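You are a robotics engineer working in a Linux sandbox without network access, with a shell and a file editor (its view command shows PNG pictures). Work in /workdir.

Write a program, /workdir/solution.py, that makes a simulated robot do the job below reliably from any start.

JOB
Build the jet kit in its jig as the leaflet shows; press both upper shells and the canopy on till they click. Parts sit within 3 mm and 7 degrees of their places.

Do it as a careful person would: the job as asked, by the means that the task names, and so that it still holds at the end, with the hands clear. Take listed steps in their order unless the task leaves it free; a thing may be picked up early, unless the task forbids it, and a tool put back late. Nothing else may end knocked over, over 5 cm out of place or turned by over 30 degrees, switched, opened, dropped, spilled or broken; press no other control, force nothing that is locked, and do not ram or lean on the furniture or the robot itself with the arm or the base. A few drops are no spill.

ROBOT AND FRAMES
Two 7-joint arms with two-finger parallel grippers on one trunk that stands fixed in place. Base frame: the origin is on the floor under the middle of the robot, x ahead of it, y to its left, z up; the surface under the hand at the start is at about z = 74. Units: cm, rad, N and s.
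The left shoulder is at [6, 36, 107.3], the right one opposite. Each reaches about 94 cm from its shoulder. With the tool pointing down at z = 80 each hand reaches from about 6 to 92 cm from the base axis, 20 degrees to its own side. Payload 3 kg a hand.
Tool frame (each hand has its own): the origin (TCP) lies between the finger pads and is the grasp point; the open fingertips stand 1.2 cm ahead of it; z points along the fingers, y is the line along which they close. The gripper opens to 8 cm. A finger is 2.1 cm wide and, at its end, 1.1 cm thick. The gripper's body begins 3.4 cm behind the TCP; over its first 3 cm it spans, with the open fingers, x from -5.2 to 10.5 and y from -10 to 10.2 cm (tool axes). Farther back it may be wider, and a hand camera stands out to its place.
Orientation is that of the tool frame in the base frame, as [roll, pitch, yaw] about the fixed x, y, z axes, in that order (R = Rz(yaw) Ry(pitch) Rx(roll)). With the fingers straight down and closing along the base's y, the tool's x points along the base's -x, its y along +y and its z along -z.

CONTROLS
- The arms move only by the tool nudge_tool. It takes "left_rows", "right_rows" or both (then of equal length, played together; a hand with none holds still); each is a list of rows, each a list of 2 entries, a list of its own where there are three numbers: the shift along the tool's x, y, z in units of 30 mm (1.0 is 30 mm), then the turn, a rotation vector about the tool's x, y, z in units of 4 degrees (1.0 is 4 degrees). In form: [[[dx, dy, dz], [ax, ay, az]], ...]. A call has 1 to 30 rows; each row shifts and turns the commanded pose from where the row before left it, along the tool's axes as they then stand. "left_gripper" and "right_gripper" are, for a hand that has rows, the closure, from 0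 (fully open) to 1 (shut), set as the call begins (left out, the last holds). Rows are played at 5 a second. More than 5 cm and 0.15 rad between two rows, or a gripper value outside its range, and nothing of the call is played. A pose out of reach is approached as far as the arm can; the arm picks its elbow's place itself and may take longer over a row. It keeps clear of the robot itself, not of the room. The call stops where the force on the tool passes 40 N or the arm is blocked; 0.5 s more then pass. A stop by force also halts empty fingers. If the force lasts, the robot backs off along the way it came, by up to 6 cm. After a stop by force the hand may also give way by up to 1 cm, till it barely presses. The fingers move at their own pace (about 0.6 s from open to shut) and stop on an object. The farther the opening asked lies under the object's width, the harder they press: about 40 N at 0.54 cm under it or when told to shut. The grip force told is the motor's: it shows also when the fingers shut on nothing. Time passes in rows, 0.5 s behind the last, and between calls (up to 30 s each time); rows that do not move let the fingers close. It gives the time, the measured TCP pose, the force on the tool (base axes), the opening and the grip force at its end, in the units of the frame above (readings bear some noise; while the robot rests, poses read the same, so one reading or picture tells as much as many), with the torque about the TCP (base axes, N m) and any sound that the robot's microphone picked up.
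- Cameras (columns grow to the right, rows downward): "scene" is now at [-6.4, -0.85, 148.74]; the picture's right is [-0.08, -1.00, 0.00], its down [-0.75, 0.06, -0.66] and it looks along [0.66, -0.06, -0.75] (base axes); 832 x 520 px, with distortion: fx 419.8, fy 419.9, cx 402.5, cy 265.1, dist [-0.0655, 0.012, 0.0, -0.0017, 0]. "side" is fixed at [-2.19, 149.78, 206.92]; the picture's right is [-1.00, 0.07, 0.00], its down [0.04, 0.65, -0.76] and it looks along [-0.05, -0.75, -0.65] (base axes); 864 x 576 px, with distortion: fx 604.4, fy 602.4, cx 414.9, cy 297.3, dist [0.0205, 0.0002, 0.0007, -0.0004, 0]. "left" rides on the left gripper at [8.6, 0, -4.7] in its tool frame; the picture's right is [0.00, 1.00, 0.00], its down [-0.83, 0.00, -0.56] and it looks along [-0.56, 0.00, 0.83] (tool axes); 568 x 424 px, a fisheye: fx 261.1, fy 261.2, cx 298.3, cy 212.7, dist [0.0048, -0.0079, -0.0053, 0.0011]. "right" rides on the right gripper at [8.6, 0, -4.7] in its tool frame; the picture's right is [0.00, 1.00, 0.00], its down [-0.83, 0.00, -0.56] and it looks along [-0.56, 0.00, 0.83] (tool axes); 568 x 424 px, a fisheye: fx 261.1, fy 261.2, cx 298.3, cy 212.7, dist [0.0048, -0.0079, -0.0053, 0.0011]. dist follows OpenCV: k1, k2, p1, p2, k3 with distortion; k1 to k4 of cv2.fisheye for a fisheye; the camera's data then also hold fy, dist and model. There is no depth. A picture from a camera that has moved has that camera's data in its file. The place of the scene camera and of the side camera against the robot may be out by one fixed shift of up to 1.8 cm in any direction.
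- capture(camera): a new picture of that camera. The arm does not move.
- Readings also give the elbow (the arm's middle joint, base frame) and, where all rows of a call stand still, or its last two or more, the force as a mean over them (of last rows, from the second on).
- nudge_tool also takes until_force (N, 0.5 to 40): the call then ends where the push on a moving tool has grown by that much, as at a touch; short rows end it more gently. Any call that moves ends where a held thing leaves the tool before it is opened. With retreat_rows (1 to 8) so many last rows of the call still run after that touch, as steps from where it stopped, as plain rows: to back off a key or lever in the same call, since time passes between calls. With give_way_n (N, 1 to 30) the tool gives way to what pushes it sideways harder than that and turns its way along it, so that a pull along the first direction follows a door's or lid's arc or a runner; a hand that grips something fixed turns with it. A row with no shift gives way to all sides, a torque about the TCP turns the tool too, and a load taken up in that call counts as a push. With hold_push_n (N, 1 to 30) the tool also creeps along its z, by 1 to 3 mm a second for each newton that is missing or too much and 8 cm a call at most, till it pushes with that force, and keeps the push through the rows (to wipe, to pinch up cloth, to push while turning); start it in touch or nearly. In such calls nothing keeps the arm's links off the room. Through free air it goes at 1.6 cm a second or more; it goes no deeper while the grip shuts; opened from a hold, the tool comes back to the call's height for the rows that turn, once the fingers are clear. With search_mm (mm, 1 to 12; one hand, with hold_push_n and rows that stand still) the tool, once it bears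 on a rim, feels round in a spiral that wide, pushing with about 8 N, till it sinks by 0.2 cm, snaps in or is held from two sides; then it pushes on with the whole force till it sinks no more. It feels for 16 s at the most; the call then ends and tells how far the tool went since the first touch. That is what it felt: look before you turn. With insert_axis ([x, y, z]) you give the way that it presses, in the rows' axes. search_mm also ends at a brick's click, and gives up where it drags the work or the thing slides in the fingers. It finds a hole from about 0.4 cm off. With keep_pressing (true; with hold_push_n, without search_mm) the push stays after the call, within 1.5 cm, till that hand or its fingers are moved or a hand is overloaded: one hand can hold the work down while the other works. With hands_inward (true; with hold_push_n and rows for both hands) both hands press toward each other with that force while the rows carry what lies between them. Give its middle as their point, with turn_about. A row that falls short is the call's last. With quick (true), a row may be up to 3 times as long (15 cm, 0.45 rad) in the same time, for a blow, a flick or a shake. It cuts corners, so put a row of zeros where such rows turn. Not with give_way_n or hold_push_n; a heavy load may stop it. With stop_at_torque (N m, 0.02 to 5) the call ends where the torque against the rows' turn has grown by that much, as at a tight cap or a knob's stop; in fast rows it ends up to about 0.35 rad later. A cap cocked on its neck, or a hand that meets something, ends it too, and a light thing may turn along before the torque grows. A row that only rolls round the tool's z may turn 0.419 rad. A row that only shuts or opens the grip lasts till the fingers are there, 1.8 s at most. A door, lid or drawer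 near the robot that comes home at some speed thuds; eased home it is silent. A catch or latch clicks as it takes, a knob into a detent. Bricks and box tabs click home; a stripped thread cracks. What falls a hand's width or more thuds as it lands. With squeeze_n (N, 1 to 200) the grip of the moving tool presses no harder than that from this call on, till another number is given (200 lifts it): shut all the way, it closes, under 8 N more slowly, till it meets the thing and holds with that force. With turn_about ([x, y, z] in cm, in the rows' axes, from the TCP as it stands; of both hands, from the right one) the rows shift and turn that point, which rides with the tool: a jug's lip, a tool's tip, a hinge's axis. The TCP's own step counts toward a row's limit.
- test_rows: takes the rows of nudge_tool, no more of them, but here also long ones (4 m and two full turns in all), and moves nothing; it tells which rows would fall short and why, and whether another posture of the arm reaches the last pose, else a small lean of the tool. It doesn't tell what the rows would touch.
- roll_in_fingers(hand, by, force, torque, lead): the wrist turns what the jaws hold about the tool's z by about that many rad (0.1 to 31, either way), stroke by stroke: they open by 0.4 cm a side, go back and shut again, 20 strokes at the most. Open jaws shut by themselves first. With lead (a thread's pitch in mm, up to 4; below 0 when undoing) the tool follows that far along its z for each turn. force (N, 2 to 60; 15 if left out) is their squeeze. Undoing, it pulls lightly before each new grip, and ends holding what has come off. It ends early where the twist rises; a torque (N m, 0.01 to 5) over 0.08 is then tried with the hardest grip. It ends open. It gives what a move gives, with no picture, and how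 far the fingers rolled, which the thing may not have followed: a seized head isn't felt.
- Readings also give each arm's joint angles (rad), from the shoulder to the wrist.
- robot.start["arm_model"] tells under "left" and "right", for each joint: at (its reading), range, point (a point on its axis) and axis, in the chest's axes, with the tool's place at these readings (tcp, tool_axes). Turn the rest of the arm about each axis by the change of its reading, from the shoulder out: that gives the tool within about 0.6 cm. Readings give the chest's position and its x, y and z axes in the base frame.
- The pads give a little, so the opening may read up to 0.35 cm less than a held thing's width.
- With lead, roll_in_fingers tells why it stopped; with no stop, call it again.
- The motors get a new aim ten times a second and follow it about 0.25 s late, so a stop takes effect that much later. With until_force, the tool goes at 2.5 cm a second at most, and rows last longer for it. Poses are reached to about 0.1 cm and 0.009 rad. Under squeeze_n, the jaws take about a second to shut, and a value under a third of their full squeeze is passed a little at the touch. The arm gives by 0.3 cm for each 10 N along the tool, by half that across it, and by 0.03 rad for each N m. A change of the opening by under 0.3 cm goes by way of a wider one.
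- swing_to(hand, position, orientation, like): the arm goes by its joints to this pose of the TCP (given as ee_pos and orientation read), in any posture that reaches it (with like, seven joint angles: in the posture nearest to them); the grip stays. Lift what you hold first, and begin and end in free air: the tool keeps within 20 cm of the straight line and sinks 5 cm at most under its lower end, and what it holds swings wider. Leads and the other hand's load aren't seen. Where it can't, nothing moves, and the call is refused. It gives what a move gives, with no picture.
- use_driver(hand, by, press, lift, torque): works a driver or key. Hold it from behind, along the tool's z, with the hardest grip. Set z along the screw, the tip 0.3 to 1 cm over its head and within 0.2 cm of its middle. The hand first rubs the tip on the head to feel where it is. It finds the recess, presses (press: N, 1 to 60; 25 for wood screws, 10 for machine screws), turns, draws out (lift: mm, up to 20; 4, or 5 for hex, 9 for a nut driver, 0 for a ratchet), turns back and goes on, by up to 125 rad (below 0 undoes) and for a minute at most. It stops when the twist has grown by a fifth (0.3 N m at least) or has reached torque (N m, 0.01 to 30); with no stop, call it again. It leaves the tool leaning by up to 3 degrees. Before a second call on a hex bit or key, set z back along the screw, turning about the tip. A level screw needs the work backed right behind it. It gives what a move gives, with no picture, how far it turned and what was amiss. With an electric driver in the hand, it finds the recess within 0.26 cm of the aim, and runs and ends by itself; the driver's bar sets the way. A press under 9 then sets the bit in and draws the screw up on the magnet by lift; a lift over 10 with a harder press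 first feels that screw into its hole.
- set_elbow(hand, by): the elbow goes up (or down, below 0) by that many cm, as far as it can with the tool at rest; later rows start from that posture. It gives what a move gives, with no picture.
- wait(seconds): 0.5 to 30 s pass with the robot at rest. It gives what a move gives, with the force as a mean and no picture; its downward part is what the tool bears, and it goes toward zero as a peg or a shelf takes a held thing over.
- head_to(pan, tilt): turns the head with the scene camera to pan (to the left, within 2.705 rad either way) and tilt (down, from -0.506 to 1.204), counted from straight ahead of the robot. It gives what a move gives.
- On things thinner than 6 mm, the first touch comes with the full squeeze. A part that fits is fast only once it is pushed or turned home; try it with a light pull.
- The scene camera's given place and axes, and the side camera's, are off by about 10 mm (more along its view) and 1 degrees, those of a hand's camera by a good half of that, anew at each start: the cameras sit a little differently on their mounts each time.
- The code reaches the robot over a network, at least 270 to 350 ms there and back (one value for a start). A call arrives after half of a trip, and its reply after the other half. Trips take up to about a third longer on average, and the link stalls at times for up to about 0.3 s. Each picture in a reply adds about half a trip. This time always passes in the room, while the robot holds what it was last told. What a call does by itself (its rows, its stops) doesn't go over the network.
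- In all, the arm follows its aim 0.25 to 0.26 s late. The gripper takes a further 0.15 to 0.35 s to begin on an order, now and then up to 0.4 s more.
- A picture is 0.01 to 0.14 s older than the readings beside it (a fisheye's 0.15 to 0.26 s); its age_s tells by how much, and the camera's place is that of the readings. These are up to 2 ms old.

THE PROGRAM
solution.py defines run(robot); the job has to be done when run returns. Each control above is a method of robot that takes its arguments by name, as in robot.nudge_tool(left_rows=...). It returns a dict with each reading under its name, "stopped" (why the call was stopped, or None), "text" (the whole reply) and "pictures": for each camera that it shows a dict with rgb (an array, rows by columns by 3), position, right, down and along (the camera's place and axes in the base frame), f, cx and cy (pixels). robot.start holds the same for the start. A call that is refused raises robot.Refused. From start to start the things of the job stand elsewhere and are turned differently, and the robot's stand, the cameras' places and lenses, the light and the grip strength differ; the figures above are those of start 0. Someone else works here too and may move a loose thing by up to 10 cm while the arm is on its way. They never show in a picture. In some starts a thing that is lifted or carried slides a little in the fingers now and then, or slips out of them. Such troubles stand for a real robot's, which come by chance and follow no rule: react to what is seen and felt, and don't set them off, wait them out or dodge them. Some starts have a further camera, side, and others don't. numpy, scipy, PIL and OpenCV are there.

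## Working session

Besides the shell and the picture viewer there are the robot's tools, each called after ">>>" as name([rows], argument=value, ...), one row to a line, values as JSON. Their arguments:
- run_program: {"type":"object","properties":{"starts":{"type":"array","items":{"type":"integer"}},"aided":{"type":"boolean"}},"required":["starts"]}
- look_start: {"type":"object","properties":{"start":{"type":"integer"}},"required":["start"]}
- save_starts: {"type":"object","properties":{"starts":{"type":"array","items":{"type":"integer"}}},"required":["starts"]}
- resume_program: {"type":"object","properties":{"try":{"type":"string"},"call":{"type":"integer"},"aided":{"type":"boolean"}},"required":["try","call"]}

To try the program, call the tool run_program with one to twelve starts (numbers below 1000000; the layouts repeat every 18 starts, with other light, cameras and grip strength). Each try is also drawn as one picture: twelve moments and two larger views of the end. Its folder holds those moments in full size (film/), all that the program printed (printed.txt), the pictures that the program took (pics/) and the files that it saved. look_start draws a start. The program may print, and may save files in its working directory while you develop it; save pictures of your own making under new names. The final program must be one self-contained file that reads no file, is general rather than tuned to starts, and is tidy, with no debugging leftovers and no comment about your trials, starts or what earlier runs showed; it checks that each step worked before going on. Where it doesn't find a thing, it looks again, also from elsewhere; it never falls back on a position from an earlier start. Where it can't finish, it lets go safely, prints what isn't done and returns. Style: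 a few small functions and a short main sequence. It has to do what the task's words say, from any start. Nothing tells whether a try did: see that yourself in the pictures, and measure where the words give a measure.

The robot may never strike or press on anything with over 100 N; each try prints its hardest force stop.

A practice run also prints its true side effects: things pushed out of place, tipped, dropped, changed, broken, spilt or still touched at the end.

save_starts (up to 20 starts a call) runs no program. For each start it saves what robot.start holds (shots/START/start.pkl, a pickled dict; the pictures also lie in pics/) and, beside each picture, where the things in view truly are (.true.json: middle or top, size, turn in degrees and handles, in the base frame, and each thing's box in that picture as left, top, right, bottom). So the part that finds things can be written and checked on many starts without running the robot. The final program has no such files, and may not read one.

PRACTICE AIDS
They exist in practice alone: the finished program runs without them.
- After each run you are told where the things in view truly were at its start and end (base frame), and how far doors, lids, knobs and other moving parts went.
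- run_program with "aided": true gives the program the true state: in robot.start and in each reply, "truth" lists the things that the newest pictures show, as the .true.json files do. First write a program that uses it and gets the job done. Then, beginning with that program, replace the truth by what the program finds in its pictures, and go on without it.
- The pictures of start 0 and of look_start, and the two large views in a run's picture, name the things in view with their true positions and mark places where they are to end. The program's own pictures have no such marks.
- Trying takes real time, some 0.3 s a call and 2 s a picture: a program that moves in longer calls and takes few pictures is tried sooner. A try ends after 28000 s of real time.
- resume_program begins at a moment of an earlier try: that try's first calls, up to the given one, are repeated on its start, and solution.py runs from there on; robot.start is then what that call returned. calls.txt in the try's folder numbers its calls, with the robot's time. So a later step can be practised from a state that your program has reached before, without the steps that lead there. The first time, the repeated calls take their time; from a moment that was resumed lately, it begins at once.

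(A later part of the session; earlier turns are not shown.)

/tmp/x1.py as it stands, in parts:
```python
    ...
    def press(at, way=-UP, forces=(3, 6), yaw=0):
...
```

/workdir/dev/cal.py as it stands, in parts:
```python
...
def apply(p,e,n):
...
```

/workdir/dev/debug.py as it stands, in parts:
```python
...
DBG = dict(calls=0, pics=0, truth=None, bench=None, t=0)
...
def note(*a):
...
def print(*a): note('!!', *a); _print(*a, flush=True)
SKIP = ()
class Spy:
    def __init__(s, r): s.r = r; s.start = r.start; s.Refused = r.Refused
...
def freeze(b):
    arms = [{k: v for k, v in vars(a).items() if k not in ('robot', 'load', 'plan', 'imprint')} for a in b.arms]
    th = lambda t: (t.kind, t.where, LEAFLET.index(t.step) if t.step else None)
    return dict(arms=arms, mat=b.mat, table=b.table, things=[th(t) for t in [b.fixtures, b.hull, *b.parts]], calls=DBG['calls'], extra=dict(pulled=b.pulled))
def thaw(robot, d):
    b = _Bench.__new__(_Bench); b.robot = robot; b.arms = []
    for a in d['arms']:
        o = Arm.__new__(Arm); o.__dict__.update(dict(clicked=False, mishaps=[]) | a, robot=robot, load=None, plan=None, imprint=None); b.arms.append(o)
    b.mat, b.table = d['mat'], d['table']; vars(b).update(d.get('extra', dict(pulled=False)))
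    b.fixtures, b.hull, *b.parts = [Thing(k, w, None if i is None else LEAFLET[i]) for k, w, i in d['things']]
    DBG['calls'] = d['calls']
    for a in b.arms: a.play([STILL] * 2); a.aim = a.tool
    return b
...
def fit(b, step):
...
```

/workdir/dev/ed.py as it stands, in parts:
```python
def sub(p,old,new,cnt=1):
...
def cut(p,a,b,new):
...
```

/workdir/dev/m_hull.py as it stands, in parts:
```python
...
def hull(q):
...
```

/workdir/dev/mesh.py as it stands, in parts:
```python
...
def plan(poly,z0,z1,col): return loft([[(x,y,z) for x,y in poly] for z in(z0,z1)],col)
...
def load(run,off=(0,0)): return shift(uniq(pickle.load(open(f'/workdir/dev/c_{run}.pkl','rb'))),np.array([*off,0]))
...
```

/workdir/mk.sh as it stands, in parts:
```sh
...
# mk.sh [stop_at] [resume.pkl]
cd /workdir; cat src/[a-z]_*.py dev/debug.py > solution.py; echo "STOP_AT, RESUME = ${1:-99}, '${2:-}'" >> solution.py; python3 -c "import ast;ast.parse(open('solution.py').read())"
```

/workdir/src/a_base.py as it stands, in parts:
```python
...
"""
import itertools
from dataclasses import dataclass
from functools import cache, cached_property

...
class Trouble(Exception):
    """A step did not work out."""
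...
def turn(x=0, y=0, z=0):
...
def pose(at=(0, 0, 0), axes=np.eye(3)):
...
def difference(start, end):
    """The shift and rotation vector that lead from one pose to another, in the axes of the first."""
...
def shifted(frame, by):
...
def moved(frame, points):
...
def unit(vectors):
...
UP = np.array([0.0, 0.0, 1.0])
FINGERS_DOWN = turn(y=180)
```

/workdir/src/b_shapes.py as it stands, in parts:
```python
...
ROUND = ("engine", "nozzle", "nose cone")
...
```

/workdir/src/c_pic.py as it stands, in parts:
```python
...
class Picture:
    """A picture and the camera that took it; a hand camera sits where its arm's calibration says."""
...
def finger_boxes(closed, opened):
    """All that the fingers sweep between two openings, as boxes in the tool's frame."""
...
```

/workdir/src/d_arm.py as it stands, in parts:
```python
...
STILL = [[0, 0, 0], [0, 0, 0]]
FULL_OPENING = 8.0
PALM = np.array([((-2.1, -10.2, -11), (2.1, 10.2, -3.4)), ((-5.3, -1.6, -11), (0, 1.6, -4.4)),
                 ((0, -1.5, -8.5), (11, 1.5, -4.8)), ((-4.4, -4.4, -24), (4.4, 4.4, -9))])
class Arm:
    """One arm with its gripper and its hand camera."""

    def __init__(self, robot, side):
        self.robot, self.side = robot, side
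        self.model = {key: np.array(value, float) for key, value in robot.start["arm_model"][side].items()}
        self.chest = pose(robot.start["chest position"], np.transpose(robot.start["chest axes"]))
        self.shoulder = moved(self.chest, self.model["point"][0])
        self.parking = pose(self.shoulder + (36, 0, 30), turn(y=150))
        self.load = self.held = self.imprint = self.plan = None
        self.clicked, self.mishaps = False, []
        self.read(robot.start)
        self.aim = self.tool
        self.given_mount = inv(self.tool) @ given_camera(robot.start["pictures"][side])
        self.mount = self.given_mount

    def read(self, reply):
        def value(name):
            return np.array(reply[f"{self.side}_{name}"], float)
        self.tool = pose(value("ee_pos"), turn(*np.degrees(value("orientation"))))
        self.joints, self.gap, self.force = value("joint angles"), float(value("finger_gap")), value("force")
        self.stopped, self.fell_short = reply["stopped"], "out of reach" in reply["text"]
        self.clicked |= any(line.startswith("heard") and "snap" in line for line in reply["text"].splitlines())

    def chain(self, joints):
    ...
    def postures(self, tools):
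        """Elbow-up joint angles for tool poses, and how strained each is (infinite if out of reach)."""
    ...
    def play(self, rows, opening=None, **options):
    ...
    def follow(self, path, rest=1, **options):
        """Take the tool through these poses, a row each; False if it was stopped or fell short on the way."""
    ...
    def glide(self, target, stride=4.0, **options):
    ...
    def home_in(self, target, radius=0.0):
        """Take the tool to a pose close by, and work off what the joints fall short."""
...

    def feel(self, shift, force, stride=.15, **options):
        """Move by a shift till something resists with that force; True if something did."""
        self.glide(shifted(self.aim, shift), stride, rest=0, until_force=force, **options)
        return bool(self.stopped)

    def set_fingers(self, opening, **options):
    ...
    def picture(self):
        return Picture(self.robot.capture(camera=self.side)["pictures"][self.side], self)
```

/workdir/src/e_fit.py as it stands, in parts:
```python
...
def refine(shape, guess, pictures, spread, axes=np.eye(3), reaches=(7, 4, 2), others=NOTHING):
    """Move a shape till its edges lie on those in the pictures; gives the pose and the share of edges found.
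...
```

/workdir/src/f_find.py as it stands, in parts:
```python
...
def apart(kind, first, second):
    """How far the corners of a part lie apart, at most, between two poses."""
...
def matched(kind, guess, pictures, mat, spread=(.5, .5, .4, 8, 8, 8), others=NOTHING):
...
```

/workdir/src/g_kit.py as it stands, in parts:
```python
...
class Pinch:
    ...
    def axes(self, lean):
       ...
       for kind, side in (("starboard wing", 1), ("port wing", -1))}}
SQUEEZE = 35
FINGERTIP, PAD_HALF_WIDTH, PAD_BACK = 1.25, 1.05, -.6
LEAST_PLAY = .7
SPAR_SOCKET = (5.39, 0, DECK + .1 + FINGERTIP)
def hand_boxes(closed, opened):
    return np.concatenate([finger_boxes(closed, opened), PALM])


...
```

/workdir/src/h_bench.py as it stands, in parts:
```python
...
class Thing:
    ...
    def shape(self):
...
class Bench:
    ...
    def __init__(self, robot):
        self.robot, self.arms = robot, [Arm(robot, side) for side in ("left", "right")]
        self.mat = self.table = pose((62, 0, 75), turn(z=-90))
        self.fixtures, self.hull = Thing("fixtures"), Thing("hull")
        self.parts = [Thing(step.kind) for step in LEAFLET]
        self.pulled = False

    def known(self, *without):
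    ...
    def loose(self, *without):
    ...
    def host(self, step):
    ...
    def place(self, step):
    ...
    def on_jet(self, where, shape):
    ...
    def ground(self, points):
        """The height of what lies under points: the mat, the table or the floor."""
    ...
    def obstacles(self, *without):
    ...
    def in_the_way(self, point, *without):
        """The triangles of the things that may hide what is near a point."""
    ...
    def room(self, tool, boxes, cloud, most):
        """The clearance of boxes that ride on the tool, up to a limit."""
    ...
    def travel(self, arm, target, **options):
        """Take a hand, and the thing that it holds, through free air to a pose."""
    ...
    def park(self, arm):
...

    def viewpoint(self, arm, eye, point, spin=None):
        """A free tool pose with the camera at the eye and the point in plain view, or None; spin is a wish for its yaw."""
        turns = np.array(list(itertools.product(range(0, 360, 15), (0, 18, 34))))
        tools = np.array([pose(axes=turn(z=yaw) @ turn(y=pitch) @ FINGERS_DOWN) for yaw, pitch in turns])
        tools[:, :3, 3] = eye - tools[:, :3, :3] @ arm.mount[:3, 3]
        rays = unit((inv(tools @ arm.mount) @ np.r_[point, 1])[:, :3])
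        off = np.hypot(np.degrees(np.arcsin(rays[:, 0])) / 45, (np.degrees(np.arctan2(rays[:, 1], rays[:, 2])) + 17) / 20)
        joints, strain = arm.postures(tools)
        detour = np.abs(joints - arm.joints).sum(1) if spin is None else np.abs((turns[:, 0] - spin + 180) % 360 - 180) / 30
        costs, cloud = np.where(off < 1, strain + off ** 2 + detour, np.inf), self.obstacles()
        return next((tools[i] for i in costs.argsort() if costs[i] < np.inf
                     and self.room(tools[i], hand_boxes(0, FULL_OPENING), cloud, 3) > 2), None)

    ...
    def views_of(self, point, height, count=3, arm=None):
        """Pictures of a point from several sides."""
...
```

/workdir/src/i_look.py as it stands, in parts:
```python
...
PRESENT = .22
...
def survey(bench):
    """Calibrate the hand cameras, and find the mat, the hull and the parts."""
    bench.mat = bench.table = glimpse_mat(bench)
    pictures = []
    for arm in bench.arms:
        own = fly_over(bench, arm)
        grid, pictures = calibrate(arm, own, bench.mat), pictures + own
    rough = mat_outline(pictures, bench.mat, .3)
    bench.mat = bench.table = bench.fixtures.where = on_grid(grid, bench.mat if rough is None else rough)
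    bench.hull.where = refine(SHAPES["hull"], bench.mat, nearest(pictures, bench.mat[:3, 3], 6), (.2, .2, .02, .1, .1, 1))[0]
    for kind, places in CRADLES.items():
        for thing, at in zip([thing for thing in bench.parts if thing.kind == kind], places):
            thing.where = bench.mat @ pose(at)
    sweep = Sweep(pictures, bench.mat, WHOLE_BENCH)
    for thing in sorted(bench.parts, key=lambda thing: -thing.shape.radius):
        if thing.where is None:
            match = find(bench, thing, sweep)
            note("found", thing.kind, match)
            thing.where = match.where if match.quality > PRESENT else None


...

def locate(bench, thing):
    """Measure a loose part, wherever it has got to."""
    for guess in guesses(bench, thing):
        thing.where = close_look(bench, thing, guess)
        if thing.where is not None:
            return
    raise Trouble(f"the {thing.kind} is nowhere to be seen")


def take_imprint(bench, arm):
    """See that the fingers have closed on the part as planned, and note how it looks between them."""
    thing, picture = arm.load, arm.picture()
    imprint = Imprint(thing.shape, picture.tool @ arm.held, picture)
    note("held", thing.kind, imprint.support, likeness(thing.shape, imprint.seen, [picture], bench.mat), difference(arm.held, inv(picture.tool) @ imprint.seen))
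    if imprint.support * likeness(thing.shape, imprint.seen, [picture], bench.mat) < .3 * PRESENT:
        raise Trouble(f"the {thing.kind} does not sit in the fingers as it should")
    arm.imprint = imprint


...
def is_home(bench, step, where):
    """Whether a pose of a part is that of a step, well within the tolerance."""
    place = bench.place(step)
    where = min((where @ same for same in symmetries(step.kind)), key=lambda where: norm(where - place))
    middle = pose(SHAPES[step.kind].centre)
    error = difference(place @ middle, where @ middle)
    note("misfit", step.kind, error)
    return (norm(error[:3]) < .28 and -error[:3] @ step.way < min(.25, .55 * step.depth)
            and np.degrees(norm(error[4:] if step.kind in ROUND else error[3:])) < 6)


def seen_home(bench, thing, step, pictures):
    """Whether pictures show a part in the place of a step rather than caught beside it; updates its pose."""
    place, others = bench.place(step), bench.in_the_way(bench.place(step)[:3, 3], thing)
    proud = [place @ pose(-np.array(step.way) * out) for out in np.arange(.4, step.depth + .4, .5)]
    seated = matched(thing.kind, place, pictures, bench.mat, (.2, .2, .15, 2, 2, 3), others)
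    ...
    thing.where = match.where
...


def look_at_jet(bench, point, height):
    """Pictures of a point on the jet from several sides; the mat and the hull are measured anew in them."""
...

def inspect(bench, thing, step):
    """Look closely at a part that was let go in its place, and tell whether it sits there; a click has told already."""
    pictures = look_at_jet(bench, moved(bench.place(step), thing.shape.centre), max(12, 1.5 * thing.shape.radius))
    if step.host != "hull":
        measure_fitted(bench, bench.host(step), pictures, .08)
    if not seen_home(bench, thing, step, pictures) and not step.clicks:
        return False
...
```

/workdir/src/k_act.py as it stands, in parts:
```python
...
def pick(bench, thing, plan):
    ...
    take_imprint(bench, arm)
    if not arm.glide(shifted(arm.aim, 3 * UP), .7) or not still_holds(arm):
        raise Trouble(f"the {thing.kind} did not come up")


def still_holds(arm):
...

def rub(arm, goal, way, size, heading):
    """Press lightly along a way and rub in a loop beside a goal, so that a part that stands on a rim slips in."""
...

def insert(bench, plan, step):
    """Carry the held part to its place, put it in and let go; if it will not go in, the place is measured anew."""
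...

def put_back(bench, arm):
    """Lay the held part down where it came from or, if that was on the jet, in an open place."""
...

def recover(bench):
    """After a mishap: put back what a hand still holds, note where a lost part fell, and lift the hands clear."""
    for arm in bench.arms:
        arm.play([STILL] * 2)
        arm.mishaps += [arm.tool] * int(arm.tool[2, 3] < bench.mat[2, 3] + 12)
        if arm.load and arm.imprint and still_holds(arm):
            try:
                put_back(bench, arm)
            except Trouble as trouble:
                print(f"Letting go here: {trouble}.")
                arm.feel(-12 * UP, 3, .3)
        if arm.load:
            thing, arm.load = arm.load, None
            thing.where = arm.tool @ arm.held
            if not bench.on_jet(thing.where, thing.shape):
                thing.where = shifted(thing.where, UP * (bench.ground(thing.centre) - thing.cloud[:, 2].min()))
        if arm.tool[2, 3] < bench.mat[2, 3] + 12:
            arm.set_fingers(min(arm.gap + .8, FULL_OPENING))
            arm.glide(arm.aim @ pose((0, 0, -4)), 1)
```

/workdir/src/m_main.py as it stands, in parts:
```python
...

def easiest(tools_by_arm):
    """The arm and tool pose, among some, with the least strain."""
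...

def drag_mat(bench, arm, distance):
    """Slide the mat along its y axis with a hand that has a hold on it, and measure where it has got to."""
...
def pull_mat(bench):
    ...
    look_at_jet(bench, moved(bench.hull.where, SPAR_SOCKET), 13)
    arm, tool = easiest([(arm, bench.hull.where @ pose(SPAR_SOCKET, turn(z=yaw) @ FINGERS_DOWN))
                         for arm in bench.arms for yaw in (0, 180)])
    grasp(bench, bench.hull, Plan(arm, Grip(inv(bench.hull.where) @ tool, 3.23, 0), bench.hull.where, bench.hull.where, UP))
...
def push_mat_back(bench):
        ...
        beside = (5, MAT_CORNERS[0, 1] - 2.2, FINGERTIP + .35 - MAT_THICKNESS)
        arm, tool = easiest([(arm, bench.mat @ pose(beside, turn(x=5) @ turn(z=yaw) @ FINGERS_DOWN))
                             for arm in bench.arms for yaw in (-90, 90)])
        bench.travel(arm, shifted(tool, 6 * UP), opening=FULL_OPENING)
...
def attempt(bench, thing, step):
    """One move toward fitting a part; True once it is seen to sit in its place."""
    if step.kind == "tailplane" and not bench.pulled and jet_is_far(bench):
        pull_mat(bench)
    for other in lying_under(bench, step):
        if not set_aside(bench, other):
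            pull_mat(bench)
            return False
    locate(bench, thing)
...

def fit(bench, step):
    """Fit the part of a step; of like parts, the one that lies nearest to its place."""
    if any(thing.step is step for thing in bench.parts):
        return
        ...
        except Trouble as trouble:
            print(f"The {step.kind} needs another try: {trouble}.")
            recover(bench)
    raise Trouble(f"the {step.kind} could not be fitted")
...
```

```bash
cd /workdir; cat runs/032_start54/notes.txt | cut -c1-150
```

```text
546 close rear shell q0.40
546   located 
546 shell at [-0.01 -0.07 0.67|8.4 0.1 0.6]
552 close rear shell q0.39
552   located 
552 plan left w2.3 tcp[6.8 0.  4.3] lean8/0 c0.8 from[ 0.4 -0.   3.3]
564 gap rear shell -0.29 (-0.2 -0.3 0.0) [-0.04 0.00 0.01|-0.0 -0.3 -0.1]
565   inhand 
565 held rear shell 0.48 0.96 [-0.00 -0.01 -0.01|0.4 -0.2 0.3]
568   inhand 
568 track rear shell 238 q0.65 q0.65 [-0.00 -0.00 -0.01|0.0 0.0 -0.0]
572 touch rear shell [0.00 0.08 0.86|-0.1 0.1 0.2] False (0.3 -0.2 0.7)
573 HEARD ['heard: snap']
573 rub [-0.05 -0.12 0.09|-0.3 0.1 0.2] True (-1.1 1.0 3.8)
574 touch rear shell [-0.06 -0.04 0.08|-0.2 0.1 0.2] True (0.0 -0.5 0.0)
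575 press rear shell [-0.05 -0.04 0.08|-0.2 0.1 0.2] True (0.3 0.0 1.1)
585 sits rear shell q0.35 q0.36 [-0.02 -0.01 0.07|-0.4 -0.0 0.3]
585 misfit rear shell [-0.02 0.05 0.08|-0.4 -0.0 0.3]
585 => OK rear shell  cpu19 real90
588 press (-8.6, 0, 5.1) 3 [-0.22, -0.26, 1.32] (0.1 0.1 0.4)
589 HEARD ['heard: snap']
590 press (-8.6, 0, 5.1) 10 [-0.19, -0.25, 1.27] (0.2 -0.2 1.0)
594 press (7.2, 0, 6.5) 3 [0.02, -0.01, 1.22] (-0.2 0.1 -0.2)
596 press (7.2, 0, 6.5) 10 [0.01, -0.02, 1.21] (0.0 -0.4 0.3)
609 shell [-0.03 -0.01 0.00|-0.0 0.0 0.1]
615 close fin q0.32
615   located TRUE[-0.05 -0.02 -0.01] dyaw1 tilt0/0
628 gap fin -0.14 (0.1 0.1 -0.2) [-0.01 -0.01 -0.05|-0.2 -0.0 0.4]
629   inhand TRUE[-0.05 -0.   -0.01] dyaw0 tilt0/0
629 held fin 0.41 0.58 [0.02 0.01 -0.00|0.0 -0.1 0.5]
630 right
632   inhand TRUE[-0.02  0.07  0.  ] dyaw1 tilt0/0
637 start 0 0 {} [0.01 -0.02 1.17|0.1 0.4 -0.4]
639   touch [-0.00 -0.01 0.79|0.1 0.4 -0.4] (0.1 -0.1 0.0)
641   hold [0.04 0.09 0.71|0.2 0.5 -0.4] (1.4 -0.2 4.5)
646 start 0.10 0 {} [0.09 -0.03 1.15|0.1 -0.1 0.1]
648   touch [0.08 -0.03 0.03|-0.0 0.3 -0.0] (0.0 -0.1 0.7)
651 start -0.10 0 {} [-0.09 -0.03 1.17|0.0 0.3 -0.0]
653   touch [-0.19 -0.01 0.90|0.0 0.3 -0.0] (0.1 0.2 0.4)
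655   hold [-0.20 0.04 0.88|0.1 0.5 -0.0] (0.2 -0.6 3.9)
661 start -0.20 0 {} [-0.31 -0.05 1.11|0.0 0.4 -0.0]
663   touch [-0.23 -0.04 0.91|0.0 0.4 -0.0] (0.0 0.2 0.0)
665   hold [-0.26 -0.03 0.88|0.1 0.4 -0.0] (0.4 -0.4 5.4)
670 start 0 0.10 {} [-0.02 0.13 1.15|0.0 -0.1 -0.0]
672   touch [0.06 0.02 0.76|0.0 -0.3 -0.0] (0.4 -0.2 0.3)
674   hold [0.08 0.12 0.71|0.1 -0.0 -0.0] (0.4 0.1 -0.4)
680 start 0 -0.10 {} [-0.05 -0.07 1.16|-0.0 0.3 -0.0]
682   touch [-0.06 -0.08 0.83|0.0 0.4 -0.0] (1.9 -0.4 0.4)
684   hold [-0.06 -0.04 0.83|0.1 0.4 -0.0] (2.1 -0.3 3.1)
690 start 0.15 0 {'give_way_n': 1} [0.17 0.00 1.18|0.0 0.4 0.5]
692   touch [0.15 -0.02 0.01|0.0 0.3 0.5] (-0.3 0.0 0.5)
694 start 0.25 0 {'give_way_n': 1} [0.26 -0.01 1.15|0.0 -0.2 -0.0]
696   touch [0.21 0.01 0.77|0.0 -0.1 -0.0] (-0.4 -0.4 0.1)
698   hold [0.19 0.00 0.05|0.0 -0.2 -0.0] (-0.3 -0.0 0.2)
700 start 0 0.18 {'give_way_n': 1} [0.03 0.20 1.11|0.0 -0.2 -0.0]
702   touch [-0.02 0.21 0.84|0.0 -0.1 -0.0] (-0.0 -0.2 0.5)
704   hold [-0.01 0.27 0.81|0.1 -0.0 -0.0] (0.7 -0.2 3.7)
707 start -0.25 -0.10 {'give_way_n': 1} [-0.21 -0.14 1.13|-0.0 -0.1 -0.0]
709   touch [-0.20 -0.12 0.90|-0.0 -0.1 -0.0] (0.3 0.2 0.5)
711   hold [-0.21 -0.07 0.90|0.1 -0.0 -0.0] (0.5 -0.3 3.7)
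718 touch fin [0.06 0.01 0.73|0.0 0.4 -0.0] False (0.6 -0.4 0.8)
719 rub [0.07 0.02 0.21|0.0 0.1 -0.0] False (-1.2 -1.2 1.3)
720 touch fin [0.05 -0.02 0.00|0.0 0.3 -0.0] False (0.6 -1.5 1.1)
728 sits fin q0.29 q0.30 [0.08 -0.04 0.06|-3.4 -0.6 1.1]
728 misfit fin [0.05 0.13 0.07|-3.2 -0.6 1.2]
728 => OK fin TRUE[0.08 0.2  0.05] dyaw0 tilt4/0 cpu25 real343
731 press (7.2, 0, 6.5) 3 [-0.11, 0.02, 1.24] (0.0 0.0 0.7)
733 press (7.2, 0, 6.5) 6 [-0.11, 0.02, 1.23] (0.0 0.0 0.4)
737 press (7.2, -2.3, 5.8) 3 [0.01, 0.43, 1.28] (0.1 -1.7 0.4)
739 press (7.2, -2.3, 5.8) 6 [-0.0, 0.64, 1.4] (-0.6 -4.0 2.4)
743 press (7.2, 0, 6.5) 1.50 [0.06, -0.03, 1.22] (-0.2 0.0 0.2)
745 press (7.2, 0, 6.5) 3 [0.05, -0.05, 1.22] (-0.2 -0.4 0.1)
747 press (7.2, 0, 6.5) 6 [0.06, 0.08, 1.25] (0.1 -0.1 0.3)
749 press (7.2, 0, 6.5) 10 [0.07, 0.09, 1.22] (0.1 0.1 0.5)
753 press (-8.6, -3.0, 3.6) 3 [-0.04, 0.28, 1.27] (-0.4 -1.7 0.0)
754 HEARD ['heard: pop']
755 press (-8.6, -3.0, 3.6) 6 [-0.07, 0.35, 1.31] (-0.8 -3.4 1.3)
759 press (-8.6, 0, 5.1) 1.50 [0.07, 0.13, 1.28] (0.3 -0.1 0.4)
760 HEARD ['heard: snap']
761 press (-8.6, 0, 5.1) 3 [0.04, 0.13, 1.28] (0.3 -0.2 0.5)
763 press (-8.6, 0, 5.1) 6 [0.11, 0.13, 1.3] (-0.6 -0.4 1.0)
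765 press (-8.6, 0, 5.1) 10 [0.08, 0.18, 1.27] (-0.0 0.2 0.5)
767 end rss222 pics25 cpu26 real432
```

```bash
cd /workdir
python3 - <<'E'
exec(open('dev/ed.py').read())
sub('src/g_kit.py','15.17','15.27',2)
sub('src/g_kit.py','''    return np.concatenate([finger_boxes(closed, opened), PALM])''','''    return np.concatenate([finger_boxes(closed, opened), PALM + [[-.3], [.3]]])''')
sub('src/g_kit.py','''SQUEEZE = 35
''','''PRESS_POINTS = {"front shell": (-3.8, 0, 2.49), "rear shell": (6.8, 0, 3.85), "canopy": (.3, 0, 1.82)}
SQUEEZE = 35
''')
# sounds
sub('src/d_arm.py','''    def __init__(self, robot, side):
        self.robot, self.side = robot, side''','''    def __init__(self, robot, side, sounds):
        self.robot, self.side, self.sounds = robot, side, sounds''')
sub('src/d_arm.py','''        self.load = self.held = self.imprint = self.plan = None
        self.clicked, self.mishaps = False, []
''','''        self.load = self.held = self.imprint = self.plan = None
        self.mishaps = []
''')
sub('src/d_arm.py','''        self.clicked |= any(line.startswith("heard") and "snap" in line for line in reply["text"].splitlines())
''','''        self.listen(reply)

    def listen(self, reply):
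        """Note the snap of a latch that takes and the pop of one that lets go."""
        for line in reply["text"].splitlines():
            self.sounds += re.findall("snap|pop", line) if line.startswith("heard") else []
''')
sub('src/d_arm.py','''        return Picture(self.robot.capture(camera=self.side)["pictures"][self.side], self)''','''        reply = self.robot.capture(camera=self.side)
        self.listen(reply)
        return Picture(reply["pictures"][self.side], self)''')
sub('src/d_arm.py','''    def feel(self, shift, force, stride=.15, **options):
        """Move by a shift till something resists with that force; True if something did."""
        self.glide(shifted(self.aim, shift), stride, rest=0, until_force=force, **options)
        return bool(self.stopped)
''','''    def feel(self, shift, force, stride=.15):
        """Move by a shift till something resists with that force; True if something did."""
        self.glide(shifted(self.aim, shift), stride, rest=0, until_force=force)
        return bool(self.stopped)

    def lean(self, way, force, shifts, **options):
        """Keep pressing along a way while the tool goes through some shifts in its own axes."""
        self.follow([self.aim @ pose(shift) for shift in shifts], rest=0, hold_push_n=force,
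                    insert_axis=(way @ self.tool[:3, :3]).tolist(), **options)
        self.aim = self.tool
''')
sub('src/a_base.py','import itertools\n','import itertools\nimport re\n')
sub('src/h_bench.py','''        self.robot, self.arms = robot, [Arm(robot, side) for side in ("left", "right")]''','''        self.robot, self.sounds = robot, []
        self.arms = [Arm(robot, side, self.sounds) for side in ("left", "right")]''')
sub('src/h_bench.py','''        self.pulled = False
''','''        self.pulled, self.doubt = False, None
''')
sub('src/h_bench.py','''    def viewpoint(self''','''    def easiest(self, tools, opening):
        """Of some tool poses, the one that an arm takes with the least strain and with room for its hand, and that arm."""
        cloud = self.obstacles()
        tools = [tool for tool in tools if self.room(tool, hand_boxes(opening, opening), cloud, .3) > .1]
        strains = np.array([arm.postures(tools)[1] + (arm.aim is arm.parking) / 2 for arm in self.arms if tools])
        if not np.isfinite(strains).any():
            raise Trouble("no hand gets to where it is needed")
        arm, tool = np.unravel_index(strains.argmin(), strains.shape)
        return self.arms[arm], tools[tool]

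    def viewpoint(self''')
cut('src/k_act.py','def rub(','def insert(','''def rub(arm, centre, way, size, heading, force=4):
    """Press along a way and rub in a loop beside a point, so that a part that stands on a rim slips in."""
    axis, off = way @ arm.tool[:3, :3], moved(inv(arm.tool), centre)
    first = Rotation.from_rotvec(heading * axis).apply(unit(np.cross(axis, (.6, .8, 0) if abs(axis[2]) > .5 else (0, 0, 1))))
    turns = np.linspace(0, np.pi, 11)[1:, None]
    arm.lean(way, force, off - axis * (off @ axis) + size * (np.sin(2 * turns) * first + np.sin(turns) * np.cross(axis, first)))


def ease_in(arm, step, place, size):
    """Feel the held part into its place; a shell or the canopy is pressed till it clicks. True once it is home."""
    way, goal, heard = place[:3, :3] @ step.way, place @ inv(arm.held), len(arm.sounds)
    stride, beyond = (.12, .5) if step.way[2] else (.06, .25)

    def short():
        return (goal - arm.tool)[:3, 3] @ way

    def pushed_home():
        arm.feel(way * max(short() + beyond, stride), 3, stride)
        note("touch", step.kind, difference(place, arm.tool @ arm.held), arm.force)
        if step.clicks and short() < .33 and "snap" not in arm.sounds[heard:]:
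            arm.feel(way * .9, 12, .1)
            note("press", step.kind, difference(place, arm.tool @ arm.held), arm.force)
        if not still_holds(arm):
            raise Trouble(f"the {step.kind} slipped out of the fingers")
        return "snap" in arm.sounds[heard:] and short() < .33 if step.clicks else short() < min(.15, .45 * step.depth)

    def settled_home():
        arm.lean(way, 4, np.zeros((7, 3)), give_way_n=1)
        note("settle", difference(place, arm.tool @ arm.held), arm.force)
        return pushed_home()

    arm.home_in(shifted(goal, -way * (step.depth + .3)), arm.load.shape.radius)
    for count, heading in enumerate(np.radians((0, 180, 90, 270)) + 9 * size):
        if pushed_home() or settled_home():
            return True
        if step.way[2] or short() > step.depth - .8:
            rub(arm, goal[:3, 3], way, size + .03 * (count + 1), heading)
            note("rub", difference(place, arm.tool @ arm.held), arm.force)
    return pushed_home() or settled_home()


''')
sub('src/k_act.py','''    if not arm.glide(shifted(arm.aim, 3 * UP), .7) or not still_holds(arm):''','''    offset = (plan.goal - plan.start)[:3, 3]
    if arm.feel(plan.stroke + offset if norm(offset) < norm(plan.stroke) else 3 * UP, 10, .5) or not still_holds(arm):''')
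sub('src/k_act.py','''def put_back(''','''def press(bench, thing, size):
    """Press a shell or the canopy down with shut fingers, rubbing in a loop of some size."""
    above = thing.where @ pose(PRESS_POINTS[thing.kind]) @ pose((0, 0, FINGERTIP + 1))
    arm, tool = bench.easiest([above @ pose(axes=turn(z=yaw) @ turn(y=lean) @ FINGERS_DOWN)
                               for yaw in (0, 180) for lean in (0,)], 0)
    bench.travel(arm, tool, opening=0)
    arm.home_in(tool)
    arm.feel(-1.6 * UP, 10, .08)
    note("pressed", thing.kind, difference(tool, arm.tool), bench.sounds)
    if size:
        rub(arm, tool[:3, 3], -UP, size, 0, 8)
    arm.glide(shifted(arm.aim, 3 * UP), 1)


def press_latches(bench):
    """Press the fitted shells and canopy till, going by the snaps and pops heard, all of them are latched."""
    things = [thing for thing in bench.parts if thing.step and thing.step.clicks]
    for size in (0, .12, .25):
        heard = len(bench.sounds)
        for thing in things:
            press(bench, thing, size)
        if "pop" not in bench.sounds[heard:] and bench.sounds.count("snap") - bench.sounds.count("pop") >= len(things):
            break
    else:
        print("A shell or the canopy was not heard to click in again.")
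    bench.sounds[:] = ["snap"] * len(things)


def put_back(''')
cut('src/k_act.py','def recover(',None,'''def recover(bench):
    """After a mishap: put back what a hand still holds, note where a lost part fell, and take the hands away."""
    for arm in bench.arms:
        arm.play([STILL] * 2)
        low = arm.tool[2, 3] < bench.mat[2, 3] + 12
        if low or arm.load:
            bench.doubt = arm.tool[:3, 3] * (1, 1, 0) + bench.mat[2, 3] * UP
            arm.mishaps.append(arm.tool)
        if arm.load and arm.imprint and still_holds(arm):
            try:
                put_back(bench, arm)
            except Trouble as trouble:
                print(f"Letting go here: {trouble}.")
                arm.feel(-12 * UP, 3, .3)
        if arm.load:
            thing, arm.load = arm.load, None
            thing.where = arm.tool @ arm.held
            if not bench.on_jet(thing.where, thing.shape):
                thing.where = shifted(thing.where, UP * (bench.ground(thing.centre) - thing.cloud[:, 2].min()))
        if low:
            arm.set_fingers(min(arm.gap + .8, FULL_OPENING))
            arm.glide(arm.aim @ pose((0, 0, -4)), 1)
        bench.park(arm)
''')
sub('src/i_look.py','''def take_imprint(''','''def review(bench, point):
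    """Look round a point, and find anew the loose parts that were near it and are not there any more."""
    pictures = bench.views_of(point, 21, 4)
    for thing in bench.loose():
        if norm((thing.centre - point)[:2]) < 17:
            match = matched(thing.kind, thing.where, pictures, bench.mat, others=bench.in_the_way(thing.centre, thing))
            note("review", thing.kind, match, apart(thing.kind, thing.where, match.where))
            if match.quality < .8 * PRESENT or norm(moved(match.where, thing.shape.centre) - thing.centre) > .4:
                locate(bench, thing)


def take_imprint(''')
cut('src/i_look.py','''    return (norm(error[:3]) < .28''','''def seen_home''','''    aside, angle = (.45, 8) if step.depth > .8 else (.28, 6)
    return (norm(error[:3]) < aside and -error[:3] @ step.way < min(.22, .55 * step.depth)
            and np.degrees(norm(error[4:] if step.kind in ROUND else error[3:])) < angle)


''')
sub('src/i_look.py','''    if step.host != "hull":
        measure_fitted''','''    if step.host not in ("hull", "spar"):
        measure_fitted''')
sub('src/i_look.py','''def inspect(''','''def sight_spar(bench, step):
    """Measure how the bare end of the spar stands, since the spar has some play in the hull."""
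    spar = bench.host(step)
    pictures = look_at_jet(bench, moved(bench.place(step), -2.5 * np.array(step.way)), 11)
    before = spar.where
    spar.where = refine(spar.shape, spar.where, pictures, (.08, .03, .005, 1.5, .05, 1), bench.mat[:3, :3], (4, 2),
                        bench.in_the_way(spar.centre, spar))[0]
    note("spar", difference(before, spar.where), difference(bench.hull.where @ pose((5.39, 0, 2.62)), spar.where))


def inspect(''')
cut('src/m_main.py','def easiest(','def drag_mat','')
sub('src/m_main.py','''    arm, tool = easiest([(arm, bench.hull.where @ pose(SPAR_SOCKET, turn(z=yaw) @ FINGERS_DOWN))
                         for arm in bench.arms for yaw in (0, 180)])''','''    arm, tool = bench.easiest([bench.hull.where @ pose(SPAR_SOCKET, turn(z=yaw) @ FINGERS_DOWN) for yaw in (0, 180)], 3.9)''')
sub('src/m_main.py','''        arm, tool = easiest([(arm, bench.mat @ pose(beside, turn(x=5) @ turn(z=yaw) @ FINGERS_DOWN))
                             for arm in bench.arms for yaw in (-90, 90)])''','''        arm, tool = bench.easiest([bench.mat @ pose(beside, turn(x=5) @ turn(z=yaw) @ FINGERS_DOWN) for yaw in (-90, 90)], FULL_OPENING)''')
sub('src/m_main.py','''    """One move toward fitting a part; True once it is seen to sit in its place."""
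''','''    """One move toward fitting a part; True once it is seen to sit in its place."""
    if bench.doubt is not None:
        point, bench.doubt = bench.doubt, None
        review(bench, point)
    if "pop" in bench.sounds:
        press_latches(bench)
''')
sub('src/m_main.py','''    locate(bench, thing)
    if not step.clicks''','''    if step.host == "spar" and not bench.on_jet(thing.where, thing.shape):
        sight_spar(bench, step)
    locate(bench, thing)
    if not step.clicks''')
sub('src/m_main.py','''            print(f"The {step.kind} needs another try: {trouble}.")
''','''            if thing.where is None:
                raise
            print(f"The {step.kind} needs another try: {trouble}.")
''')
sub('src/m_main.py','''            fit(bench, step)
        if audit''','''            fit(bench, step)
        press_latches(bench)
        if audit''')
sub('dev/debug.py',"b.robot = robot; b.arms = []","b.robot = robot; b.arms = []; b.doubt = None; b.sounds = list(d.get('sounds', []))")
sub('dev/debug.py',"dict(clicked=False, mishaps=[]) | a, robot=robot,","dict(mishaps=[]) | a, robot=robot, sounds=b.sounds,")
sub('dev/debug.py',"calls=DBG['calls'], extra","calls=DBG['calls'], sounds=list(b.sounds), extra")
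E
cat /tmp/t2.py | head -40
```

```text
exec(open('/workdir/dev/lab.py').read())
for r in map(int,sys.argv[1:]):
    b=fake_bench(r,pickle.load(open(f'/tmp/found{r}.pkl','rb'))); t0=time.time(); o=f'== {r%18} {OFFS[r%18]}'
    for t in b.parts:
        if t.kind in('ballast','tub') and t.where[2,2]<.8: t.where=pose(t.centre*(1,1,0)+UP*b.ground(t.centre),turn(z=rpy(t.where)[2]))
    for st in LEAFLET:
        t=next(t for t in b.parts if t.kind==st.kind and not t.step)
        if st.kind=='tailplane':
            rs=next(t for t in b.parts if t.kind=='rear shell'); ss=next(s for s in LEAFLET if s.kind=='rear shell'); t1=time.time(); p=interim_plan(b,rs,rs.where,ss)
            o+=f' | ASIDE {time.time()-t1:.0f}s '+(describe(b,p)+f' {(inv(b.mat)@p.goal)[:2,3].round(1)} {rpy(inv(b.mat)@p.goal)[2]:.0f}' if p else 'NONE')
            if p: rs.where=p.goal
        t1=time.time(); p=fitting_plan(b,t,t.where,st)
        if p is None:
            q=interim_plan(b,t,t.where,st); o+=f' | {st.kind} @{moved(inv(b.mat),t.centre).round()} VIA {time.time()-t1:.0f}s '+(describe(b,q) if q else 'NONE')
        else:
            cl=b.obstacles(t); rm=min(b.room(T,hand_boxes(p.grip.width,p.grip.width+pl),cl,.6) for T,pl in zip(p.stations(),(.7,.25,0)))
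            if len(sys.argv)==2 or rm<.16 or p.stations()[0][2,2]>-.9: o+=f' | {st.kind} {describe(b,p)} r{rm:.2f}'
        t.where=b.place(st); t.step=st
    print(o,f'{time.time()-t0:.0f}s',flush=True)
```

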